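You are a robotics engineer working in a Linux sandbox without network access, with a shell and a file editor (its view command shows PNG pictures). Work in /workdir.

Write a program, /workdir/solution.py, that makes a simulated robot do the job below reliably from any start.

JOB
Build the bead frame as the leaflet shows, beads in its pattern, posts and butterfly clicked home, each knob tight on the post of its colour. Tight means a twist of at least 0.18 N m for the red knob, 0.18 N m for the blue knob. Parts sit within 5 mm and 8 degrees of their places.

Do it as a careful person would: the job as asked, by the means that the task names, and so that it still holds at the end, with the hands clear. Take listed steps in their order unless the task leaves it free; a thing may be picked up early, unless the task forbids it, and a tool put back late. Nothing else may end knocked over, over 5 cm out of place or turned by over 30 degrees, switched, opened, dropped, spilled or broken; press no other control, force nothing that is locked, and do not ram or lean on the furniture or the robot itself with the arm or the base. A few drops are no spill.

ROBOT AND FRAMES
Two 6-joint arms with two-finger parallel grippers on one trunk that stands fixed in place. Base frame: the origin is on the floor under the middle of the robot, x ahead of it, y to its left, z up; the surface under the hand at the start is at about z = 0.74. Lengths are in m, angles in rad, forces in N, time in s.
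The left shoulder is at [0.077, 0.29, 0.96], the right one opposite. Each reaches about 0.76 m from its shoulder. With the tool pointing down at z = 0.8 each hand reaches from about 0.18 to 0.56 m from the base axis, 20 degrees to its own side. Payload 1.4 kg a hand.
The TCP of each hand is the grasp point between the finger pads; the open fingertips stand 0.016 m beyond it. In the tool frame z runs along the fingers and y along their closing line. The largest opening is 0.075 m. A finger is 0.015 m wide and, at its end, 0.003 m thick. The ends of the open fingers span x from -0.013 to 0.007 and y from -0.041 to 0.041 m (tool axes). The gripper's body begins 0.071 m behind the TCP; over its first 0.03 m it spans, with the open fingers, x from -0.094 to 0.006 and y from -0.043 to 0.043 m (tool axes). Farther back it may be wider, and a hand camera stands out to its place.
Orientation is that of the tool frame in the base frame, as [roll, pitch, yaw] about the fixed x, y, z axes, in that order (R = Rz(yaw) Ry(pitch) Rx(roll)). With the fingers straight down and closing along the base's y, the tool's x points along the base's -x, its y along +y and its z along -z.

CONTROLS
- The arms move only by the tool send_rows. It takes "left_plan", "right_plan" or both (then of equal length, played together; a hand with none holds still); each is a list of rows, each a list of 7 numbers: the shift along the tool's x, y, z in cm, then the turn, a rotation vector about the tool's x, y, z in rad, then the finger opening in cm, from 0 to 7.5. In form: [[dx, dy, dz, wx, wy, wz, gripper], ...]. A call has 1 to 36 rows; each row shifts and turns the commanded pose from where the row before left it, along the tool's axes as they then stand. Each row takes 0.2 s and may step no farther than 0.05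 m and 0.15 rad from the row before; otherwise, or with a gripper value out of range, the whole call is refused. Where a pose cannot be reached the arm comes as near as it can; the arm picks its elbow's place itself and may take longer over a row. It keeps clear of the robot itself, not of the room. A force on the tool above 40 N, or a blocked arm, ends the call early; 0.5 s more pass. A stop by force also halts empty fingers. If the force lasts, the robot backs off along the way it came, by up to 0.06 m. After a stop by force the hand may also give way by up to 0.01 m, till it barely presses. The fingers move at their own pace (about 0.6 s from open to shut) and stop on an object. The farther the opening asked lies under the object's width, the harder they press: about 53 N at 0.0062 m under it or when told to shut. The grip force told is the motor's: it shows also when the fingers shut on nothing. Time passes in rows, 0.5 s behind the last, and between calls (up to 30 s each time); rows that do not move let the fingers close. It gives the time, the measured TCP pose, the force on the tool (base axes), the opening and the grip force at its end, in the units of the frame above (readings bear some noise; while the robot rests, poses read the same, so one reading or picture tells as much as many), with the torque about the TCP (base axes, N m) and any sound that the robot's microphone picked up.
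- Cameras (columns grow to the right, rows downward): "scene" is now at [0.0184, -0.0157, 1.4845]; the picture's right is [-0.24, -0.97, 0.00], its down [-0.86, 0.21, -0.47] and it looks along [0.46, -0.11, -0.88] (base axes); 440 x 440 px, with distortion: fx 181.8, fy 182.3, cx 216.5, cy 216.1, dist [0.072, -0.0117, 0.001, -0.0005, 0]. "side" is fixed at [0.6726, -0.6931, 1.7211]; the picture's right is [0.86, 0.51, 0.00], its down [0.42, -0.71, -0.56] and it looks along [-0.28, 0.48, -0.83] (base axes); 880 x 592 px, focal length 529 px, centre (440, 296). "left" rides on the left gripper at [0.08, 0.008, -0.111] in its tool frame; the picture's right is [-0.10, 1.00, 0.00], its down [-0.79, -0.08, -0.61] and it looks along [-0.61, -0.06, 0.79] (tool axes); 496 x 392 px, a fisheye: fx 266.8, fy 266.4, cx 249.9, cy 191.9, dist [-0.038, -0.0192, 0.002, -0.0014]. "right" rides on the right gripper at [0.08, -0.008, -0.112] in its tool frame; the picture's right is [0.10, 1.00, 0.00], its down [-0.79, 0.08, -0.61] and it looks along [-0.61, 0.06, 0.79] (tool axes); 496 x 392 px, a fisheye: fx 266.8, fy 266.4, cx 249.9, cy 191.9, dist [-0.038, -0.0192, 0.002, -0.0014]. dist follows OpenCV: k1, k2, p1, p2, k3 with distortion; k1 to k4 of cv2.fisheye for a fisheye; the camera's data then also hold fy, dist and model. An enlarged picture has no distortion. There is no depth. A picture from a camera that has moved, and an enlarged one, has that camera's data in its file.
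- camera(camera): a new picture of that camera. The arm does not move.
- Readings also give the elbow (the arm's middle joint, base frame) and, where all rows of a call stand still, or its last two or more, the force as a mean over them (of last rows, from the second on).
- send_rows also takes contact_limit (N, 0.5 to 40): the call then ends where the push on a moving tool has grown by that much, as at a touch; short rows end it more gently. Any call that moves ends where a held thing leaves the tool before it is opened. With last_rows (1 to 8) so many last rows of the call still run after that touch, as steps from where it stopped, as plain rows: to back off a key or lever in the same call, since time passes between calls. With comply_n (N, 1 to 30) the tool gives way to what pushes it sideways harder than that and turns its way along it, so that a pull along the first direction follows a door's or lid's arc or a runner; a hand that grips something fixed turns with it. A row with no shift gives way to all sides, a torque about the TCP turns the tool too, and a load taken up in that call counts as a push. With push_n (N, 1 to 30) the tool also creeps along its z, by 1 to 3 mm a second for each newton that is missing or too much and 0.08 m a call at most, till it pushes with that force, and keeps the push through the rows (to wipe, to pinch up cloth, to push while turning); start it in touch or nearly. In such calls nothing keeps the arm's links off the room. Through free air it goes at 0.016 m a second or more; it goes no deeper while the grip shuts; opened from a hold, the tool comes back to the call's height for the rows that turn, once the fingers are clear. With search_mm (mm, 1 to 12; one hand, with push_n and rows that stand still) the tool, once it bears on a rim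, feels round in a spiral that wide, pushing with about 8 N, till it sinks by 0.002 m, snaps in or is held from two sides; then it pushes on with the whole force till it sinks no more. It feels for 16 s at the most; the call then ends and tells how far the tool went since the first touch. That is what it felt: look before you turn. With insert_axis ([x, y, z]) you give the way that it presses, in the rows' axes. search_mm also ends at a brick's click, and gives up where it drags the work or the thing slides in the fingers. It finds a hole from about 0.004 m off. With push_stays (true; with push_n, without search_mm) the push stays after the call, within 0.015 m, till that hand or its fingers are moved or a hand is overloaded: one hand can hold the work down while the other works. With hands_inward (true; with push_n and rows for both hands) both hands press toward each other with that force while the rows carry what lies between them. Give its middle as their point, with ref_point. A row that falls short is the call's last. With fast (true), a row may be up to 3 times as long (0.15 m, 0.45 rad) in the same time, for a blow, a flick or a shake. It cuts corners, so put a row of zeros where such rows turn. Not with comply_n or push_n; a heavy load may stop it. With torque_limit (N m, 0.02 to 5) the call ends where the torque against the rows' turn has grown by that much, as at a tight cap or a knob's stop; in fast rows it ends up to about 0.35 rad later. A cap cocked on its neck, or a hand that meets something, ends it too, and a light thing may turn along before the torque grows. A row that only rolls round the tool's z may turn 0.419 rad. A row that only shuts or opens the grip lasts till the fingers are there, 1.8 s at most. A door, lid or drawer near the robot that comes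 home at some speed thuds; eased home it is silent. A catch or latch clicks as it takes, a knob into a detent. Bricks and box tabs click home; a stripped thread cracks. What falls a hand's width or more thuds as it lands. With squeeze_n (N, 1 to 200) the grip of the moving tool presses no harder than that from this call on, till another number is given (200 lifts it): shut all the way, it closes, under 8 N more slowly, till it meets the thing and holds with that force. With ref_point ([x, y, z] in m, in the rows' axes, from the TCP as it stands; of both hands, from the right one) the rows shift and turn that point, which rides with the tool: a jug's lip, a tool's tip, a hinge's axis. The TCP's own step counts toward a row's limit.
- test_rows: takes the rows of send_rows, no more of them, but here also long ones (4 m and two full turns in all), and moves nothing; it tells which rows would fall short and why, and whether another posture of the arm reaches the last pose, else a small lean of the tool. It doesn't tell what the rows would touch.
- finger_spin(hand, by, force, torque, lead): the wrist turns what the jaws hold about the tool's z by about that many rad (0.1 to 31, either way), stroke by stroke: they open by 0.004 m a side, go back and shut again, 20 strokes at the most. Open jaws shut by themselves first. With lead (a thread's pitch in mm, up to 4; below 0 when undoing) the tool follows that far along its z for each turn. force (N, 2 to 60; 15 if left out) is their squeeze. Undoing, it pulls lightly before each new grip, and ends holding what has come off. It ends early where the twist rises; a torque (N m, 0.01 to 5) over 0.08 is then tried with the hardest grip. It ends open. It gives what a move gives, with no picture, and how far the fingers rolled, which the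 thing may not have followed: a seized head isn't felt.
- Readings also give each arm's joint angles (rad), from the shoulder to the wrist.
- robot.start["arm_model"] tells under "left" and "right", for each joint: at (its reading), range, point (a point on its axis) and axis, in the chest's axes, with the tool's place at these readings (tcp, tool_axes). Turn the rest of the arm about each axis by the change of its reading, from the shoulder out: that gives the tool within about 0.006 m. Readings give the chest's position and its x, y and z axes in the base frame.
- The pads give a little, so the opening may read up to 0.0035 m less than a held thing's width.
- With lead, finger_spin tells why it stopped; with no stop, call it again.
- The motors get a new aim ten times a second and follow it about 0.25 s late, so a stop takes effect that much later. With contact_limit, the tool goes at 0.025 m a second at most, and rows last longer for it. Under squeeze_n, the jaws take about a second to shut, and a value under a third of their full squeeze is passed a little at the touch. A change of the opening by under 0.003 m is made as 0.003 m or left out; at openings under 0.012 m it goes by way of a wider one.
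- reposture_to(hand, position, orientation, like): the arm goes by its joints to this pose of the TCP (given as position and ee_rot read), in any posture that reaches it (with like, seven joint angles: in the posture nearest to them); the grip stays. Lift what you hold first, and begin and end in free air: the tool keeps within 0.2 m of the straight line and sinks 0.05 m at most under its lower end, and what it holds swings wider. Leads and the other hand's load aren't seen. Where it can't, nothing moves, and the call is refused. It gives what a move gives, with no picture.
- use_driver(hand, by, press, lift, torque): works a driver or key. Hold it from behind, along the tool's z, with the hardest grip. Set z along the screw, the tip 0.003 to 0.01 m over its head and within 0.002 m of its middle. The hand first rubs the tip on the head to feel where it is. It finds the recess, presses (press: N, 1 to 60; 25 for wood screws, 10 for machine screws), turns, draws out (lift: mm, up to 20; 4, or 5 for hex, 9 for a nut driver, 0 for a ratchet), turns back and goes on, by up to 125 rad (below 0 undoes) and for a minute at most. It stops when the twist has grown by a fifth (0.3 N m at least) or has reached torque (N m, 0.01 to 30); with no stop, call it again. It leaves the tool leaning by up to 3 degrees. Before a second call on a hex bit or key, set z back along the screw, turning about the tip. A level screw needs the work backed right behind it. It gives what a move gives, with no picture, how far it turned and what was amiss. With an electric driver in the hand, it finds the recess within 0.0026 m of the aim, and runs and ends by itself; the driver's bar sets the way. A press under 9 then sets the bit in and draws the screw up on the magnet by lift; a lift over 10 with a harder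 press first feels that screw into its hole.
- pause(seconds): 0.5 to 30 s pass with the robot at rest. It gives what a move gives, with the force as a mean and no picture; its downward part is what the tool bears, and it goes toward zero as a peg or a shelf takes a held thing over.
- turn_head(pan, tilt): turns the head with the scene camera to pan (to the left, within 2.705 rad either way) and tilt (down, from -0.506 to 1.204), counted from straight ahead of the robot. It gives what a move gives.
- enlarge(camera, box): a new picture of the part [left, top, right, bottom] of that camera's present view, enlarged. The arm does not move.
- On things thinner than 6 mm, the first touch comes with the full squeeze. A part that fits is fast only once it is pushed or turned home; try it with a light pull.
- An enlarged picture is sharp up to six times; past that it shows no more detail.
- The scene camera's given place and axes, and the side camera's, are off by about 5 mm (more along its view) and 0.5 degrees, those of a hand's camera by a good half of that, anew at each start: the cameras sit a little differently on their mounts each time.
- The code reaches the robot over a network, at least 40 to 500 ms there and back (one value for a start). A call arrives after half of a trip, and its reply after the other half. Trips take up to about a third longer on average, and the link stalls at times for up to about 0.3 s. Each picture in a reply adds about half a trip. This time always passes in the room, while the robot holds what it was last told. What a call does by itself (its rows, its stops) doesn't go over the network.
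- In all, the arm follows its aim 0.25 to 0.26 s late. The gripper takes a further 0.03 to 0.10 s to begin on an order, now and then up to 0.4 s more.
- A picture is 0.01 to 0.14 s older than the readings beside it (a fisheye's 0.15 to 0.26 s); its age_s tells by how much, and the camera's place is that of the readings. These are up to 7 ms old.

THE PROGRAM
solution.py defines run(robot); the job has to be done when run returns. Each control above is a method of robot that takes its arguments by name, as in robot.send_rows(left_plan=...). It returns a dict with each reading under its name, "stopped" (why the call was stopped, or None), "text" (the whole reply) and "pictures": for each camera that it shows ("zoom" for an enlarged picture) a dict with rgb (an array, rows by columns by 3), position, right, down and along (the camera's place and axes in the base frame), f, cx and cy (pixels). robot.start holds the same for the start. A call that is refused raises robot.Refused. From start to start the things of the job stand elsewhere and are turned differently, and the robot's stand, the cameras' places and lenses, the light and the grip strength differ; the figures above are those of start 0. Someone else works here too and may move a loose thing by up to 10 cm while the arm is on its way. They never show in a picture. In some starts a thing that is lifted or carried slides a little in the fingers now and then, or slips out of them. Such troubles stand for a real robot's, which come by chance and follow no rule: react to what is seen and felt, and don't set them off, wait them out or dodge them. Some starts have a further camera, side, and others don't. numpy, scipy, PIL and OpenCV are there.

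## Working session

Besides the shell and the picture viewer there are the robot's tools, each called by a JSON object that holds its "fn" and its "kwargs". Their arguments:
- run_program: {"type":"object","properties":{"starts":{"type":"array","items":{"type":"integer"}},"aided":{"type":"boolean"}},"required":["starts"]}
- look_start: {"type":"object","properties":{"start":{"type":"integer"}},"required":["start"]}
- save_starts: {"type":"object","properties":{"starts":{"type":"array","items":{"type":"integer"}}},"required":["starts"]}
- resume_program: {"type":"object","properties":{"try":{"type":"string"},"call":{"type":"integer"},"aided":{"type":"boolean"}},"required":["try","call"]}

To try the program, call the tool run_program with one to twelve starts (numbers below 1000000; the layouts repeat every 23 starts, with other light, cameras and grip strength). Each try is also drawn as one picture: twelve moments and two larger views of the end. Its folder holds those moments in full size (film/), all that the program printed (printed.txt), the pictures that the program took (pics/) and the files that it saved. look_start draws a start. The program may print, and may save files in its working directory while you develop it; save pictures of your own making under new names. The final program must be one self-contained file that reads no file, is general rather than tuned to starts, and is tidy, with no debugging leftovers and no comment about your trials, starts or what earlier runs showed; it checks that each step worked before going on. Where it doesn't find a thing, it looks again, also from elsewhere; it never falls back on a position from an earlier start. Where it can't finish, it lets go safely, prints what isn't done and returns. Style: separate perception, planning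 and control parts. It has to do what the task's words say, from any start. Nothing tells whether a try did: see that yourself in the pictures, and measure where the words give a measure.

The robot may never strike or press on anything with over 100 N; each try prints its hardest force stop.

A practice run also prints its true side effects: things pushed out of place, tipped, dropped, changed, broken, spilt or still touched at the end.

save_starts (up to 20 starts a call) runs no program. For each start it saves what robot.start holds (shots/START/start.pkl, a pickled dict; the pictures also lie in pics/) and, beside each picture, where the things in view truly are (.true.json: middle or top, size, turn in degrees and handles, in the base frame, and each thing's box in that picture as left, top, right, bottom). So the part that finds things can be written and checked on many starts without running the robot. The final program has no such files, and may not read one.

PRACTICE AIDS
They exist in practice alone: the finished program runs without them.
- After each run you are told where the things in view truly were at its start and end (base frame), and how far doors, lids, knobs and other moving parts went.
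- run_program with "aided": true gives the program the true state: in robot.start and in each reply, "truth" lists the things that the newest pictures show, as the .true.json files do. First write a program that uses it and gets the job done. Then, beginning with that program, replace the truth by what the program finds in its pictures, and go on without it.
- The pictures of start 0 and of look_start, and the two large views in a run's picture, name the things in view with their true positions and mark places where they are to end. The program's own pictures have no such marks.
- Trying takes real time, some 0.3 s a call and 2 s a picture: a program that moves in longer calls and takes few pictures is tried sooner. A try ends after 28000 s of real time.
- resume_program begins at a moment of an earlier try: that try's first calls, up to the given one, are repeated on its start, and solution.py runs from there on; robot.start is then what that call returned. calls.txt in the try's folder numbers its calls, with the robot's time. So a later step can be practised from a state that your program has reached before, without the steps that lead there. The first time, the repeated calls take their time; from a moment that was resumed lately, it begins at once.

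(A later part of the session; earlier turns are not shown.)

```bash
cd /workdir && ls && wc -l src/*.py && cat build.sh
```

```text
build.sh
dev
pics
runs
shots
solution.py
src
start0
survey.py
   144 src/a_geometry.py
   145 src/b_parts.py
   194 src/c_robot.py
   402 src/d_vision.py
   265 src/e_survey.py
   518 src/f_planning.py
   203 src/g_control.py
   347 src/h_workshop.py
   409 src/i_job.py
  2627 total
#!/bin/bash
# ./build.sh [dev files] [runs/X/ckNNNN.pkl]: joins src/*.py into solution.py (and dev/sol.py for offline tests)
cd /workdir
python3 - "$@" <<'PY'
import sys,glob,base64,zlib
s='\n\n'.join(open(f).read().rstrip('\n')+'\n' for f in sorted(glob.glob('src/*.py')))
open('dev/sol.py','w').write(s)
if not sys.argv[1:]: s=''.join(l for l in s.splitlines(True) if not l.lstrip().startswith('log('))
if sys.argv[1:]!=['-n']:
    for f in sys.argv[1:]:
        if f.endswith('.pkl'): s+=f"\nRESUME=({base64.b64encode(zlib.compress(open(f,'rb').read()))!r},{int(f[-8:-4])})\n"
        else: s+='\n\n'+open(f).read()
    open('solution.py','w').write(s)
    compile(s,'solution.py','exec')
PY
```

```bash
cd /workdir && ./build.sh dev/hooks.py && cat dev/hooks.py && cat src/i_job.py
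```

```text
# ---------------- dev hooks (not part of the final program) ----------------
import pickle, time, traceback, base64, zlib
from PIL import Image
np.set_printoptions(precision=4, suppress=True, linewidth=200)
LOGF = open('log.txt', 'w'); CALLS = [0, 0.0]; VIEWS = []
def log(*a):
    if a == ('',): return
    LOGF.write(f'[{CALLS[0]} {CALLS[1]:.0f}s] ' + ' '.join(str(x) for x in a) + '\n'); LOGF.flush()
def mm(d): return '(' + ' '.join(f'{v*1000:.1f}' for v in d[:3]) + ' | ' + ' '.join(f'{v/DEG:.1f}' for v in d[3:]) + ')'
class Spy:
    def __init__(s, r): s.__dict__['r'] = r
    def __getattr__(s, n):
        f = getattr(s.r, n)
        if n in ('start', 'Refused'): return f
        def g(**k):
            r = f(**k); CALLS[0] += 1; CALLS[1] = r.get('t', CALLS[1])
            if 'truth' in r: watch(r['truth'])
            extra = [l for l in r['text'].split('\n') if l and not l.startswith(('left', 'right', 't:', 'chest', 'head'))]
            opts = {a: b for a, b in k.items() if not a.endswith('_plan') and a != 'insert_axis'}
            if n not in ('enlarge', 'camera', 'turn_head') and (extra or r['stopped']):
                h = k.get('hand') or ('left' if 'left_plan' in k else 'right')
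                log('  call', n, h, opts, 'F', r.get(h + '_ft_force'), 'w', r.get(h + '_width'), ' / '.join(extra)[:420])
            return r
        return g
_fit = fit_outline; QUIET = [False]
def overlay(view, solids, poses):
    im = np.ascontiguousarray(np.clip(view.rgb, 0, 255).astype(np.uint8))
    for pose, col in poses:
        for s in solids:
            if view.local(apply(pose, s.corners))[:, 2].min() > 0.01:
                cv2.polylines(im, [np.round(np.clip(view.silhouette(pose, s), -3000, 3000) * 8).astype(np.int32)], True, col, 1, cv2.LINE_AA, 3)
    return im
def kind_of(solids):
    return next((k for k, s in SHAPES.items() if solids[0] is s.solids[0]), '?')
def keep(view, tag, **k):
    VIEWS.append(dict(tag=tag, rgb=np.clip(view.raw, 0, 255).astype(np.uint8), focal=view.focal, middle=view.middle, pose=view.pose, **k))
    pickle.dump(VIEWS, open('views.pkl', 'wb'))
_vinit = View.__init__
def vinit(s, rgb, *a, **k): _vinit(s, rgb, *a, **k); s.raw = rgb
View.__init__ = vinit
def traced(cls, *names):
    for n in names:
        def wrap(f, n=n):
            def g(s, *a, **k):
                log(n, *[getattr(x, 'kind', getattr(x, 'hand', '')) for x in a]); return f(s, *a, **k)
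            return g
        setattr(cls, n, wrap(getattr(cls, n)))
def checkpoint(w, tag=''):
    class P(pickle.Pickler):
        def persistent_id(s, o):
            if isinstance(o, Spy): return 'robot'
            if isinstance(o, Shape): return next(k for k, v in SHAPES.items() if v is o)
            if isinstance(o, type) and o.__name__ in globals(): return 'class ' + o.__name__
    import io
    for l in w.cameras.lenses.values(): l['rgb'] = np.zeros(l['rgb'].shape[:2] + (0,), np.uint8)
    f = io.BytesIO(); P(f, 2).dump(w); open(f'ck{CALLS[0]:04d}.pkl', 'wb').write(f.getvalue()); log('CHECKPOINT', tag)
def restore(robot, blob, call):
    import io
    class U(pickle.Unpickler):
        def persistent_load(s, k): return robot if k == 'robot' else globals()[k[6:]] if k.startswith('class ') else SHAPES[k]
    CALLS[0] = call
    return U(io.BytesIO(zlib.decompress(base64.b64decode(blob)))).load()
def snap(w, name, points, pad, tag):
    v = w.cameras.look(name, points, pad); Image.fromarray(np.clip(v.raw, 0, 255).astype(np.uint8)).save(f's{CALLS[0]:04d}_{tag}.jpg', quality=90); return v
_locate = locate
def locate(views, solids, pose, doubt, others=(), turns=(0,)):
    f = _locate(views, solids, pose, doubt, others, turns); k = kind_of(solids)
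    log('  fit', k, len(views), mm(difference(f.pose, pose)), f'sup {f.support:.2f} mer {f.merit:.2f} n {f.seen:.0f}')
    pics(f'f{CALLS[0]:04d}_{k.replace(" ", "")}.jpg', [overlay(v, solids, [(pose, (255, 0, 255)), (f.pose, (0, 255, 255))]) for v in views])
    return f
def pics(name, ims):
    h = max(i.shape[0] for i in ims); Image.fromarray(np.hstack([np.pad(i, ((0, h - i.shape[0]), (0, 0), (0, 0))) for i in ims])).save(name, quality=85)
RESUME = None
TRACEF = open('trace.txt', 'w'); _finish = Arm.finish
def finish(s, reply, options):
    r = read_pose(reply, s.hand)
    TRACEF.write(f"[{CALLS[0]}] {s.hand} at {r[:3,3].round(4)} read-cmd {mm(difference(r, s.command))} trim {mm(s.trim)} F {reply[s.hand+'_ft_force']} M {reply[s.hand+'_moment']} w {reply[s.hand+'_width']} {'PUSH' if 'push_n' in options else ''} {'STOP' if reply['stopped'] else ''}\n"); TRACEF.flush()
    return _finish(s, reply, options)
Arm.finish = finish
_refine = Workshop.refine
def refine(s, name, solids, pose, others, doubt, start, otherwise=None, also=()):
    views = s.cameras.close_ups(name, [(start, solid) for solid in solids], others); views = views and [*views, *also]
    f = views and fit_outline(views, solids, pose, doubt, others, 8.0, start); k = kind_of(solids)
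    if f:
        log('  refine', k, len(views), mm(difference(f.pose, start)), f'sup {f.support:.2f} mer {f.merit:.2f} n {f.seen:.0f} z {f.pose[2,3]:.4f}')
        pics(f'r{CALLS[0]:04d}_{k.replace(" ", "")}.jpg', [overlay(v, solids, [(f.pose, (0, 255, 255))]) for v in views])
    return f.pose if f and f.support > 0.55 else otherwise
Workshop.refine = refine
def side_snap(w, points, tag, pad=0.0):
    if not hasattr(side_snap, 'p'): side_snap.p = w.robot.camera(camera='side')['pictures']['side']
    p = side_snap.p; v = View(p['rgb'], p['f'], (p['cx'], p['cy']), given_pose(p)); px = v.pixels(points)
    c = (px.min(0)+px.max(0))/2; h = max(np.ptp(px, axis=0).max()/2, 40)
    z = w.robot.enlarge(camera='side', box=[int(x) for x in (*c-h, *c+h)])['pictures']['zoom']
    Image.fromarray(z['rgb']).save(f's{CALLS[0]:04d}_{tag}.jpg', quality=92)
TRUTH = {}
def watch(things):
    for name in {t['name'] for t in things}:
        for t in (t for t in things if t['name'] == name):
            c = np.array(t['centre']); known = TRUTH.setdefault(name, [])
            if not any(np.linalg.norm(c - k) < 0.004 for k in known):
                known.append(c)
                if CALLS[0] > 30: log('    truth', name, t['centre'], 'yaw', t.get('yaw'), 'tilt', t.get('tilt'))
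_print = print
def print(*a): log('PRINT', *a); (_print(*a) if not str(a[0]).startswith('Trouble') else None)
_cal = Workshop.calibrate
def calibrate(s, count):
    _cal(s, count); log('  calibrated', len(s.cameras.calibration.sightings), *[(h, (m.errors[:6] / DEG).round(1).tolist(), (m.shift * 1000).round().tolist()) for h, m in s.models.items()])
    if count == 3: checkpoint(s, 'ready')
Workshop.calibrate = calibrate
_build = Job.build
def build(s, step):
    log('BUILD', s.done, step.kind); _build(s, step); s.done += 1; checkpoint(s, 'built %d' % s.done); s.done -= 1
Job.build = build
traced(Workshop, 'take', 'draw_nearer', 'put_down', 'recover', 'look_again', 'calibrate')
traced(Job, 'hover', 'set_up_base', 'empty_hand')
_la = Workshop.look_again
def look_again(s):
    old = list(s.things); _la(s)
    log('  gone', [(t.kind, t.centre.round(3).tolist()) for t in old if t not in s.things], 'new', [(t.kind, t.centre.round(3).tolist(), round(lean(t.pose) / DEG), round(t.merit, 2)) for t in s.things if t not in old],
        'missing', [k for k, n in KIT.items() if sum(t.kind == k for t in s.things) < n], 'base', s.base.pose[:2, 3], round(heading(s.base.pose) / DEG, 1))
    top = LAST_TOP[0]; im = np.ascontiguousarray(np.clip(top.rgb, 0, 255).astype(np.uint8))
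    for b in bodies_of(s.things): cv2.polylines(im, [np.round(np.clip(top.silhouette(*b), -3000, 3000) * 8).astype(np.int32)], True, (0, 255, 255), 1, cv2.LINE_AA, 3)
    Image.fromarray(im).save(f't{CALLS[0]:04d}_top.jpg', quality=88)
Workshop.look_again = look_again
LAST_TOP = [None]; _top_view = top_view
def top_view(*a, **k): LAST_TOP[0] = _top_view(*a, **k); return LAST_TOP[0]
_take = Workshop.take
def take(s, plan):
    t = plan.thing.pose @ plan.grasp
    log('  plan', plan.hand, plan.thing.kind, plan.thing.centre.round(3), 'slant', round(np.arccos(-t[2, 2]) / DEG), 'cost', round(plan.cost, 1), 'to', plan.end[:3, 3].round(3)); return _take(s, plan)
Workshop.take = take
_run = run
def run(robot):
    t0 = time.time()
    try:
        if RESUME:
            job = restore(Spy(robot), *RESUME)
            job.__dict__.setdefault('site', job.base.pose)
            if 'patch' in globals(): patch(job)
            try:
                for step in job.steps[job.done:]:
                    job.persist(job.build, step); job.done += 1
            except Trouble as trouble: print('Giving up', trouble)
            job.wind_up()
        else: _run(Spy(robot))
    except Exception:
        log(traceback.format_exc()); _print(traceback.format_exc()[-400:])
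    log('real', round(time.time() - t0), 'cpu', round(time.process_time()))
# ======================================================================================
# The job.
# ======================================================================================

TWIST = 0.36                             # what a knob is tightened to: twice the twist asked for, as its reading is rough


class Aim:
    """A held part on its way down to its seat. The offset is what touches have taught."""

    def __init__(self, arm, base, step, seat):
        self.arm, self.base, self.step, self.seat, self.offset = arm, base, step, seat, np.zeros(3)

    def tool(self, height):
        """The tool's pose that holds the part so far above its seat."""
        return frame(self.offset + Z * height) @ self.base.pose @ self.seat @ inverse(self.arm.load.pose)

    @property
    def miss(self):
        """From the seat to the part, at the end that goes in."""
        thing = self.arm.load.thing
        foot = thing.shape.centre * (1 - np.sign(self.seat[2, 2]))
        return apply(thing.pose, foot) - apply(self.base.pose @ self.seat, foot) - self.offset

    @property
    def wide(self):
        """The level miss, at the worse end of a long part."""
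        turn_miss = difference(self.arm.pose, self.tool(0))[5]
        return np.linalg.norm(self.miss[:2]) + abs(turn_miss) * self.arm.load.thing.shape.corners[:, 0].max()

    @property
    def height(self):
        return self.miss[2]

    def learn(self, excess):
        """The part has touched while it seemed so much too high. Pictures leave most doubt along the line of sight."""
        sight = unit((self.arm.pose @ self.arm.model.mount)[:3, 3] - apply(self.base.pose @ self.seat, Z * 0))
        self.offset = np.clip(self.offset + sight * excess / max(sight[2], 0.4), -0.008, 0.008)


class Job(Workshop):
    def __init__(self, robot):
        super().__init__(robot)
        self.steps, self.done, self.site = [], 0, None

    @property
    def mishaps(self):
        """Besides troubles and refusals: what a calculation raises when a picture gives it nothing to work on."""
        return Trouble, self.robot.Refused, ValueError, IndexError, np.linalg.LinAlgError, cv2.error

    def persist(self, action, *arguments, tries=6):
        """Does the action, recovering and beginning it again when it runs into trouble."""
        for attempt in range(tries):
            try:
                if attempt and self.base:
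                    self.recover()
                return action(*arguments)
            except self.mishaps as trouble:
                log(traceback.format_exc() * (not isinstance(trouble, Trouble)))
                print(f"Trouble: {trouble}.")
        raise Trouble("the same step has failed again and again")

    def do(self):
        self.persist(self.survey, tries=3)
        self.steps = building_steps(self.pattern)
        self.persist(self.calibrate, 6)
        self.margin = 0.02
        self.persist(self.look_again)
        self.persist(self.set_up_base)
        self.persist(self.calibrate, 3)
        for step in self.steps:
            self.persist(self.build, step)
            self.done += 1

    # ---- getting things ready ----

    def holder(self):
        return next((arm for arm in self.arms.values() if arm.load), None)

    def shift_thing(self, plan):
        if plan is None:
            raise Trouble("a thing that has to be moved is out of reach")
        self.put_down(self.take(plan), plan.end)

    def bring_nearer(self, loose, goal):
        """Moves one of the loose things to a place from which it is easier to bring to the goal."""
        for thing in loose:
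            if plan := stopover(self.models, thing, self.others(thing), self.table, goal):
                return self.shift_thing(plan)
        for thing in loose:
            if plan := not in_stand(thing) and drag(self.models, thing, self.others(thing)):
                return self.draw_nearer(thing, *plan)
        raise Trouble(f"no {loose[0].kind} is within reach")

    def empty_hand(self):
        """Puts what is held on a free place of the table."""
        arm = self.holder()
        if arm:
            load = arm.load
            self.check_load(arm)
            pose = resting_place(self.models, arm.hand, load, self.others(load.thing), self.table)
            if pose is None:
                raise Trouble(f"there is no place to put the {load.thing.kind}")
            self.put_down(arm, pose)

    def can_finish_at(self, site):
        """Whether the last part, which is hard to change the hold on, goes straight to its place, even if the frame turns."""
        step = self.steps[-1]
        return all(Planner(self.models, thing, []).transfer(step.goal(site @ turn(Z * angle)), effort=10)
                   for thing in self.loose(step.kind) for angle in (-0.1, 0.1))

    def set_up_base(self):
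        """Clears a place where both hands can work from above, and puts the base there."""
        self.empty_hand()
        for _ in range(4):
            sites = building_sites(self.models, self.base, self.things, self.table)
            if not sites:
                break
            self.site, in_way = next((option for option in sites[:300] if self.can_finish_at(option[0])), sites[0])
            if not in_way:
                return self.shift_thing(Planner(self.models, self.base, self.others(self.base)).transfer(Goal([self.site], 0.02)))
            for thing in in_way:
                goal = next(step for step in self.steps if step.kind == thing.kind).goal(self.site)
                self.shift_thing(stopover(self.models, thing, self.others(thing), self.table, goal, [Thing("base", self.site)]))
            self.look_again()
        raise Trouble("there is no room to build in")

    def fetch(self, step):
        """Gets a part for the step into a hand that can build it in."""
        goal, arm = step.goal(self.base.pose), self.holder()
        if arm and arm.load.thing.kind == step.kind and arm.load.failures < 3 and self.check_load(arm):
            if self.end_for(arm, goal) is not None:
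                return arm
        self.empty_hand()
        for _ in range(4):
            loose = sorted(self.loose(step.kind), key=lambda thing: reaches(self.models, thing.centre).min())
            plans = [plan for thing in loose if (plan := Planner(self.models, thing, self.others(thing)).transfer(goal))]
            if plans:
                return self.take(min(plans, key=lambda plan: plan.cost))
            if not loose:
                break
            self.bring_nearer(loose, goal)
        raise Trouble(f"no {step.kind} can be brought to its place")

    # ---- aiming ----

    def end_for(self, arm, goal):
        load = arm.load
        return Planner(self.models, load.thing, self.others(load.thing)).best_end(arm.hand, inverse(load.pose), load.width, goal)

    def hover(self, arm, step):
        """Brings the load to above its place, and measures it and the frame."""
        for _ in range(2):
            end = self.end_for(arm, step.goal(self.base.pose))
            if end is None:
                raise Trouble(f"the {step.kind} sits too far askew in the hand")
            aim = Aim(arm, self.base, step, inverse(self.base.pose) @ end)
            self.travel(arm, arm.model.solve(self.showing(aim)))
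            if self.size_up(aim) < 0.012:
                break
        return aim

    def showing(self, aim):
        arm, tool = aim.arm, aim.tool(aim.step.depth + HOVER + 0.016)
        if aim.step.kind == "rail":
            return tool
        return showing_pose(self.room(arm), tool, arm.load, self.others(arm.load.thing), self.base.pose[:3, 1],
                            self.cameras.pose("scene"))

    def size_up(self, aim):
        """Measures the load and the frame, and tells how far the load has moved in the fingers."""
        load, before = aim.arm.load, aim.arm.load.pose
        self.check_load(aim.arm)
        sighted = self.sight(aim)
        if (load.thing.shape.tall or not sighted) and (also := self.head_views(load.thing)):
            self.check_load(aim.arm, also=also)
        elif not sighted:
            raise Trouble("the frame is not where it was seen")
        return stray(load.thing.shape, load.pose, before)

    def sight(self, aim, just_seen=False):
        """Measures the frame under the load. The rail hides it from the hand's camera, so the head's looks at both."""
        if aim.step.kind == "rail":
            return self.check_frame("scene", just_seen) and self.watch_load(aim.arm)
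        return self.check_frame(aim.arm.hand, just_seen)

    def align(self, aim):
        """Sinks to just above the first touch, looking and correcting on the way."""
        arm, rise = aim.arm, aim.step.depth + HOVER
        arm.creep(aim.tool(rise + 0.010), aim.tool(rise + 0.006))
        for extra in (0.002, 0.0, -0.001, -0.002):
            self.sight(aim, True)
            if extra == 0 and aim.step.kind != "rail":
                self.check_load(arm, 0.003)
            log('  miss', mm(np.r_[aim.miss, difference(arm.pose, aim.tool(0))[3:]]))
            if extra <= 0 and aim.wide < (0.0015 if aim.step.slide else 0.0008):
                break
            arm.creep(aim.tool(rise + extra))

    def aim_at_rod(self, aim):
        """A rod leans a little in its hole; this aims a bead at its top."""
        rod = min((thing for thing in self.things if thing.kind == "rod"),
                  key=lambda thing: np.linalg.norm(thing.centre - (self.base.pose @ aim.seat)[:3, 3]))
        foot, top = sorted(apply(rod.pose, np.outer((0, ROD_LENGTH), Z)), key=lambda point: point[2])
        pose = self.examine(aim.arm.hand, rod, spread(rod.pose, [0.0003] * 3, (0.015, 0.015, 0.001), pivot=foot + Z * ROD_DEPTH / 2))
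        if pose is not None:
            aim.offset = np.clip(apply(pose @ inverse(rod.pose), top) - top, -0.004, 0.004) * (1, 1, 0)

    # ---- building in ----

    def bear_down(self, aim, height, force=5):
        """Sinks with a light push till the part goes no farther or is at this height."""
        for _ in range(5):
            before = aim.height
            aim.arm.press(force, rows=int(np.clip((before - height) / 0.002, 4, 16)))
            log('  bear', mm(np.r_[aim.miss, 0, 0, 0]))
            if before - aim.height < 0.001 or aim.height < height + 0.002 and aim.step.slide:
                break

    def draw_out(self, aim):
        aim.arm.glide(raised(aim.arm.pose, max(0.004, aim.step.depth + HOVER + 0.008 - aim.height)), step=0.008)

    def try_again(self, aim):
        """Lifts the load off and measures it anew; what touches have taught holds only if it has not moved."""
        self.draw_out(aim)
        aim.arm.glide(self.showing(aim))
        if self.size_up(aim) > 0.002:
            aim.offset = np.zeros(3)

    def plug_in(self, aim):
        """Sets a part into its hole, or over its stud, as far as a light push takes it."""
        arm, step = aim.arm, aim.step
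        inside = step.short + min(0.005, (step.depth - step.short) / 2)
        for attempt in range(4):
            self.align(aim)
            self.bear_down(aim, step.short - 0.002)
            touch = aim.height
            if touch > max(step.depth - 0.006, inside - 0.0008) and (attempt > 1 or not arm.load.thing.shape.tall):
                arm.press(8, 4)
                self.bear_down(aim, step.short - 0.002)
            if step.short + 0.003 < aim.height < step.depth - 0.006:
                self.bear_down(aim, step.short, 9)
            if aim.height < inside:
                return
            aim.learn(touch - step.depth + 0.0005)
            log('LEARNED', aim.offset * 1000)
            self.try_again(aim)
        raise Trouble(f"the {step.kind} does not go in")

    def thread_on(self, aim):
        """Puts a bead over its rod, and takes it down as far as the hand has room."""
        arm, step, load = aim.arm, aim.step, aim.arm.load
        for _ in range(4):
            self.aim_at_rod(aim)
            self.align(aim)
            self.bear_down(aim, step.depth - 0.016)
            if aim.height > step.depth - 0.010:
                arm.press(6, 6)
                self.bear_down(aim, step.depth - 0.016)
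            if aim.height < step.depth - 0.010:
                break
            self.try_again(aim)
        else:
            raise Trouble(f"the {step.kind} does not go over the rod")
        planner = Planner(self.models, load.thing, self.others(load.thing))
        height = planner.descent(arm.hand, inverse(load.pose), load.width, self.base.pose @ aim.seat, step.goal(self.base.pose))[1]
        aim.offset = np.zeros(3)
        arm.glide(aim.tool(min(height, step.depth - 0.02) + 0.002), step=0.005, contact_limit=14)
        log('  release', mm(np.r_[aim.miss, 0, 0, 0]), height)

    def click_home(self, aim, snaps):
        """Pushes harder and harder till the part is heard to snap in."""
        arm, start = aim.arm, aim.arm.pose
        for force in (9, 13, 17, 21, 25, 30):
            if arm.snaps > snaps or np.linalg.norm(difference(arm.pose, start)[:2]) > 0.008:
                break
            arm.brace(force - 3)
            arm.press(force)
            log('  click', force, mm(np.r_[aim.miss, 0, 0, 0]))
        arm.brace(0)
        arm.press(1)
        if arm.snaps == snaps:
            raise Trouble(f"the {aim.step.kind} has not clicked home")

    def set_in(self, step):
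        """Fetches a part and puts it in its place; a knob is left on the start of its thread, still in the fingers."""
        arm = self.fetch(step)
        aim, snaps = self.hover(arm, step), arm.snaps
        try:
            (self.thread_on if step.slide else self.plug_in)(aim)
            if step.kind.endswith(("post", "butterfly")):
                self.click_home(aim, snaps)
        except Trouble:
            arm.load.failures += 1
            if arm.width > arm.load.width - 0.008:
                self.draw_out(aim)
            raise
        step.part = arm.load.thing
        step.part.seat = raised(aim.seat, step.short * step.kind.endswith("knob"))
        self.set_base(self.base.pose)
        if step.kind.endswith("knob"):
            arm.load = None
        else:
            self.let_go(arm)
        return arm

    def grip_knob(self, arm, knob):
        """Shuts the fingers on a knob on its stud, with the wrist wound back for a stroke."""
        arm.fingers(0.050)
        if np.linalg.norm(arm.pose[:3, 3] - knob.centre) > 0.03:
            tools = about_knob(knob, np.arange(0, 360, 10) * DEG)
            tool = tools[np.argmax(arm.model.slack(arm.model.solve(tools)))]
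            self.travel(arm, arm.model.solve(raised(tool, 0.03)))
            self.follow_knob(arm, knob)
            arm.creep(*between(arm.pose, stroke(arm.model, knob, arm.pose, 1)[0], 3))
        arm.glide(*stroke(arm.model, knob, arm.pose, 1)[::2], swing=0.14)
        self.follow_knob(arm, knob)
        arm.creep(stroke(arm.model, knob, arm.pose, 1)[0])
        arm.fingers(0)

    def follow_knob(self, arm, knob):
        """Measures how far down the knob has come, and where it has taken the frame."""
        pose = self.examine(arm.hand, knob, spread(knob.pose, [0.003] * 3, (0.006, 0.006, 0.3), pivot=knob.centre))
        if pose is None:
            raise Trouble(f"the {knob.kind} is not to be seen on its stud")
        knob.seat = flat(*knob.seat[:2, 3], heading(inverse(self.base.pose) @ pose), pose[2, 3] - self.base.pose[2, 3])
        self.set_base(shift(*(pose - knob.pose)[:2, 3]) @ self.base.pose)

    def tighten(self, arm, tools, drag):
        """Turns through a stroke in small steps; true as soon as the twist has got high enough."""
        twists = [0.0]
        for tool in tools[1:]:
            twists.append(arm.glide(tool, swing=0.14)[arm.hand + "_moment"][2] - drag)
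            if np.mean(twists[-2:]) > TWIST:
                break
        log('  twists', np.round(twists, 2))
        return np.mean(twists[-2:]) > TWIST

    def screw_tight(self, arm, step):
        """Turns the knob down in long strokes, and from near its seat on in small steps till it is tight."""
        knob, drags, resists = step.part, [0.08], False
        for number in range(24):
            if number or arm.opening:
                self.grip_knob(arm, knob)
            height, tools = knob.seat[2, 3] - step.seat[2, 3], stroke(arm.model, knob, arm.pose, -1)[::2]
            log('  stroke', round(height * 1000, 2), resists, drags[-1])
            if height > 0.0035 and not resists:
                push = {"push_n": 3} if height > step.short - 0.002 else {}
                reply = arm.glide(*tools, swing=0.14, torque_limit=0.4, **push)
                drags.append(reply[arm.hand + "_moment"][2])
                resists = bool(reply["stopped"]) or drags[-1] > 0.28
            elif self.tighten(arm, tools, np.clip(np.median(drags), 0.04, 0.15)):
                arm.fingers(0.050)
                self.back_away(arm, 0.03)
                knob.seat = frame(step.seat[:3, 3], knob.seat[:3, :3])
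                return
            else:
                resists = False
        raise Trouble(f"the {knob.kind} does not get tight")

    def build(self, step):
        """Does one step of the leaflet, or what is left of it after a mishap."""
        if step is self.steps[0] and not step.part and stray(self.base.shape, self.base.pose, self.site) > 0.03:
            self.set_up_base()
        if step.part and sum(thing.kind == step.kind for thing in self.things) < KIT[step.kind]:
            self.things.append(step.part)
        if step.part in self.things:
            arm = min(self.arms.values(), key=lambda arm: arm.model.reach(step.part.centre))
        else:
            arm = self.set_in(step)
        try:
            if step.kind.endswith("knob"):
                self.screw_tight(arm, step)
            self.inspect(arm, step)
        except Trouble:
            self.things.remove(step.part)
            raise

    def inspect(self, arm, step):
        """Looks whether the part, now let go, sits in its place."""
        part = step.part
        for _ in self.viewpoints(arm, part, 3):
            if self.check_frame(arm.hand) and self.find_again(arm, part):
                off = part.centre - apply(self.base.pose @ step.seat, part.shape.centre)
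                log('RESULT', part.kind, mm(np.r_[off, 0, 0, 0]))
                self.set_base(self.base.pose)
                sight = unit(part.centre - self.cameras.pose(arm.hand)[:3, 3])
                if np.linalg.norm(off - 0.5 * sight * (off @ sight)) < 0.005:
                    return
        raise Trouble(f"the {part.kind} is not in its place")

    def wind_up(self):
        """Leaves the hands empty and clear, and says what is left to do."""
        for action in [self.empty_hand] + [functools.partial(self.park, arm) for arm in self.arms.values()]:
            try:
                action()
            except self.mishaps as trouble:
                print(f"Trouble: {trouble}.")
        left = [step.kind for step in self.steps[self.done:]] if self.steps else ["everything"]
        print("Not built in: " + ", ".join(left) + "." if left else "The bead frame is built.")


def run(robot):
    job = Job(robot)
    try:
        job.do()
    except Trouble as trouble:
        print(f"Giving up: {trouble}.")
    job.wind_up()
```

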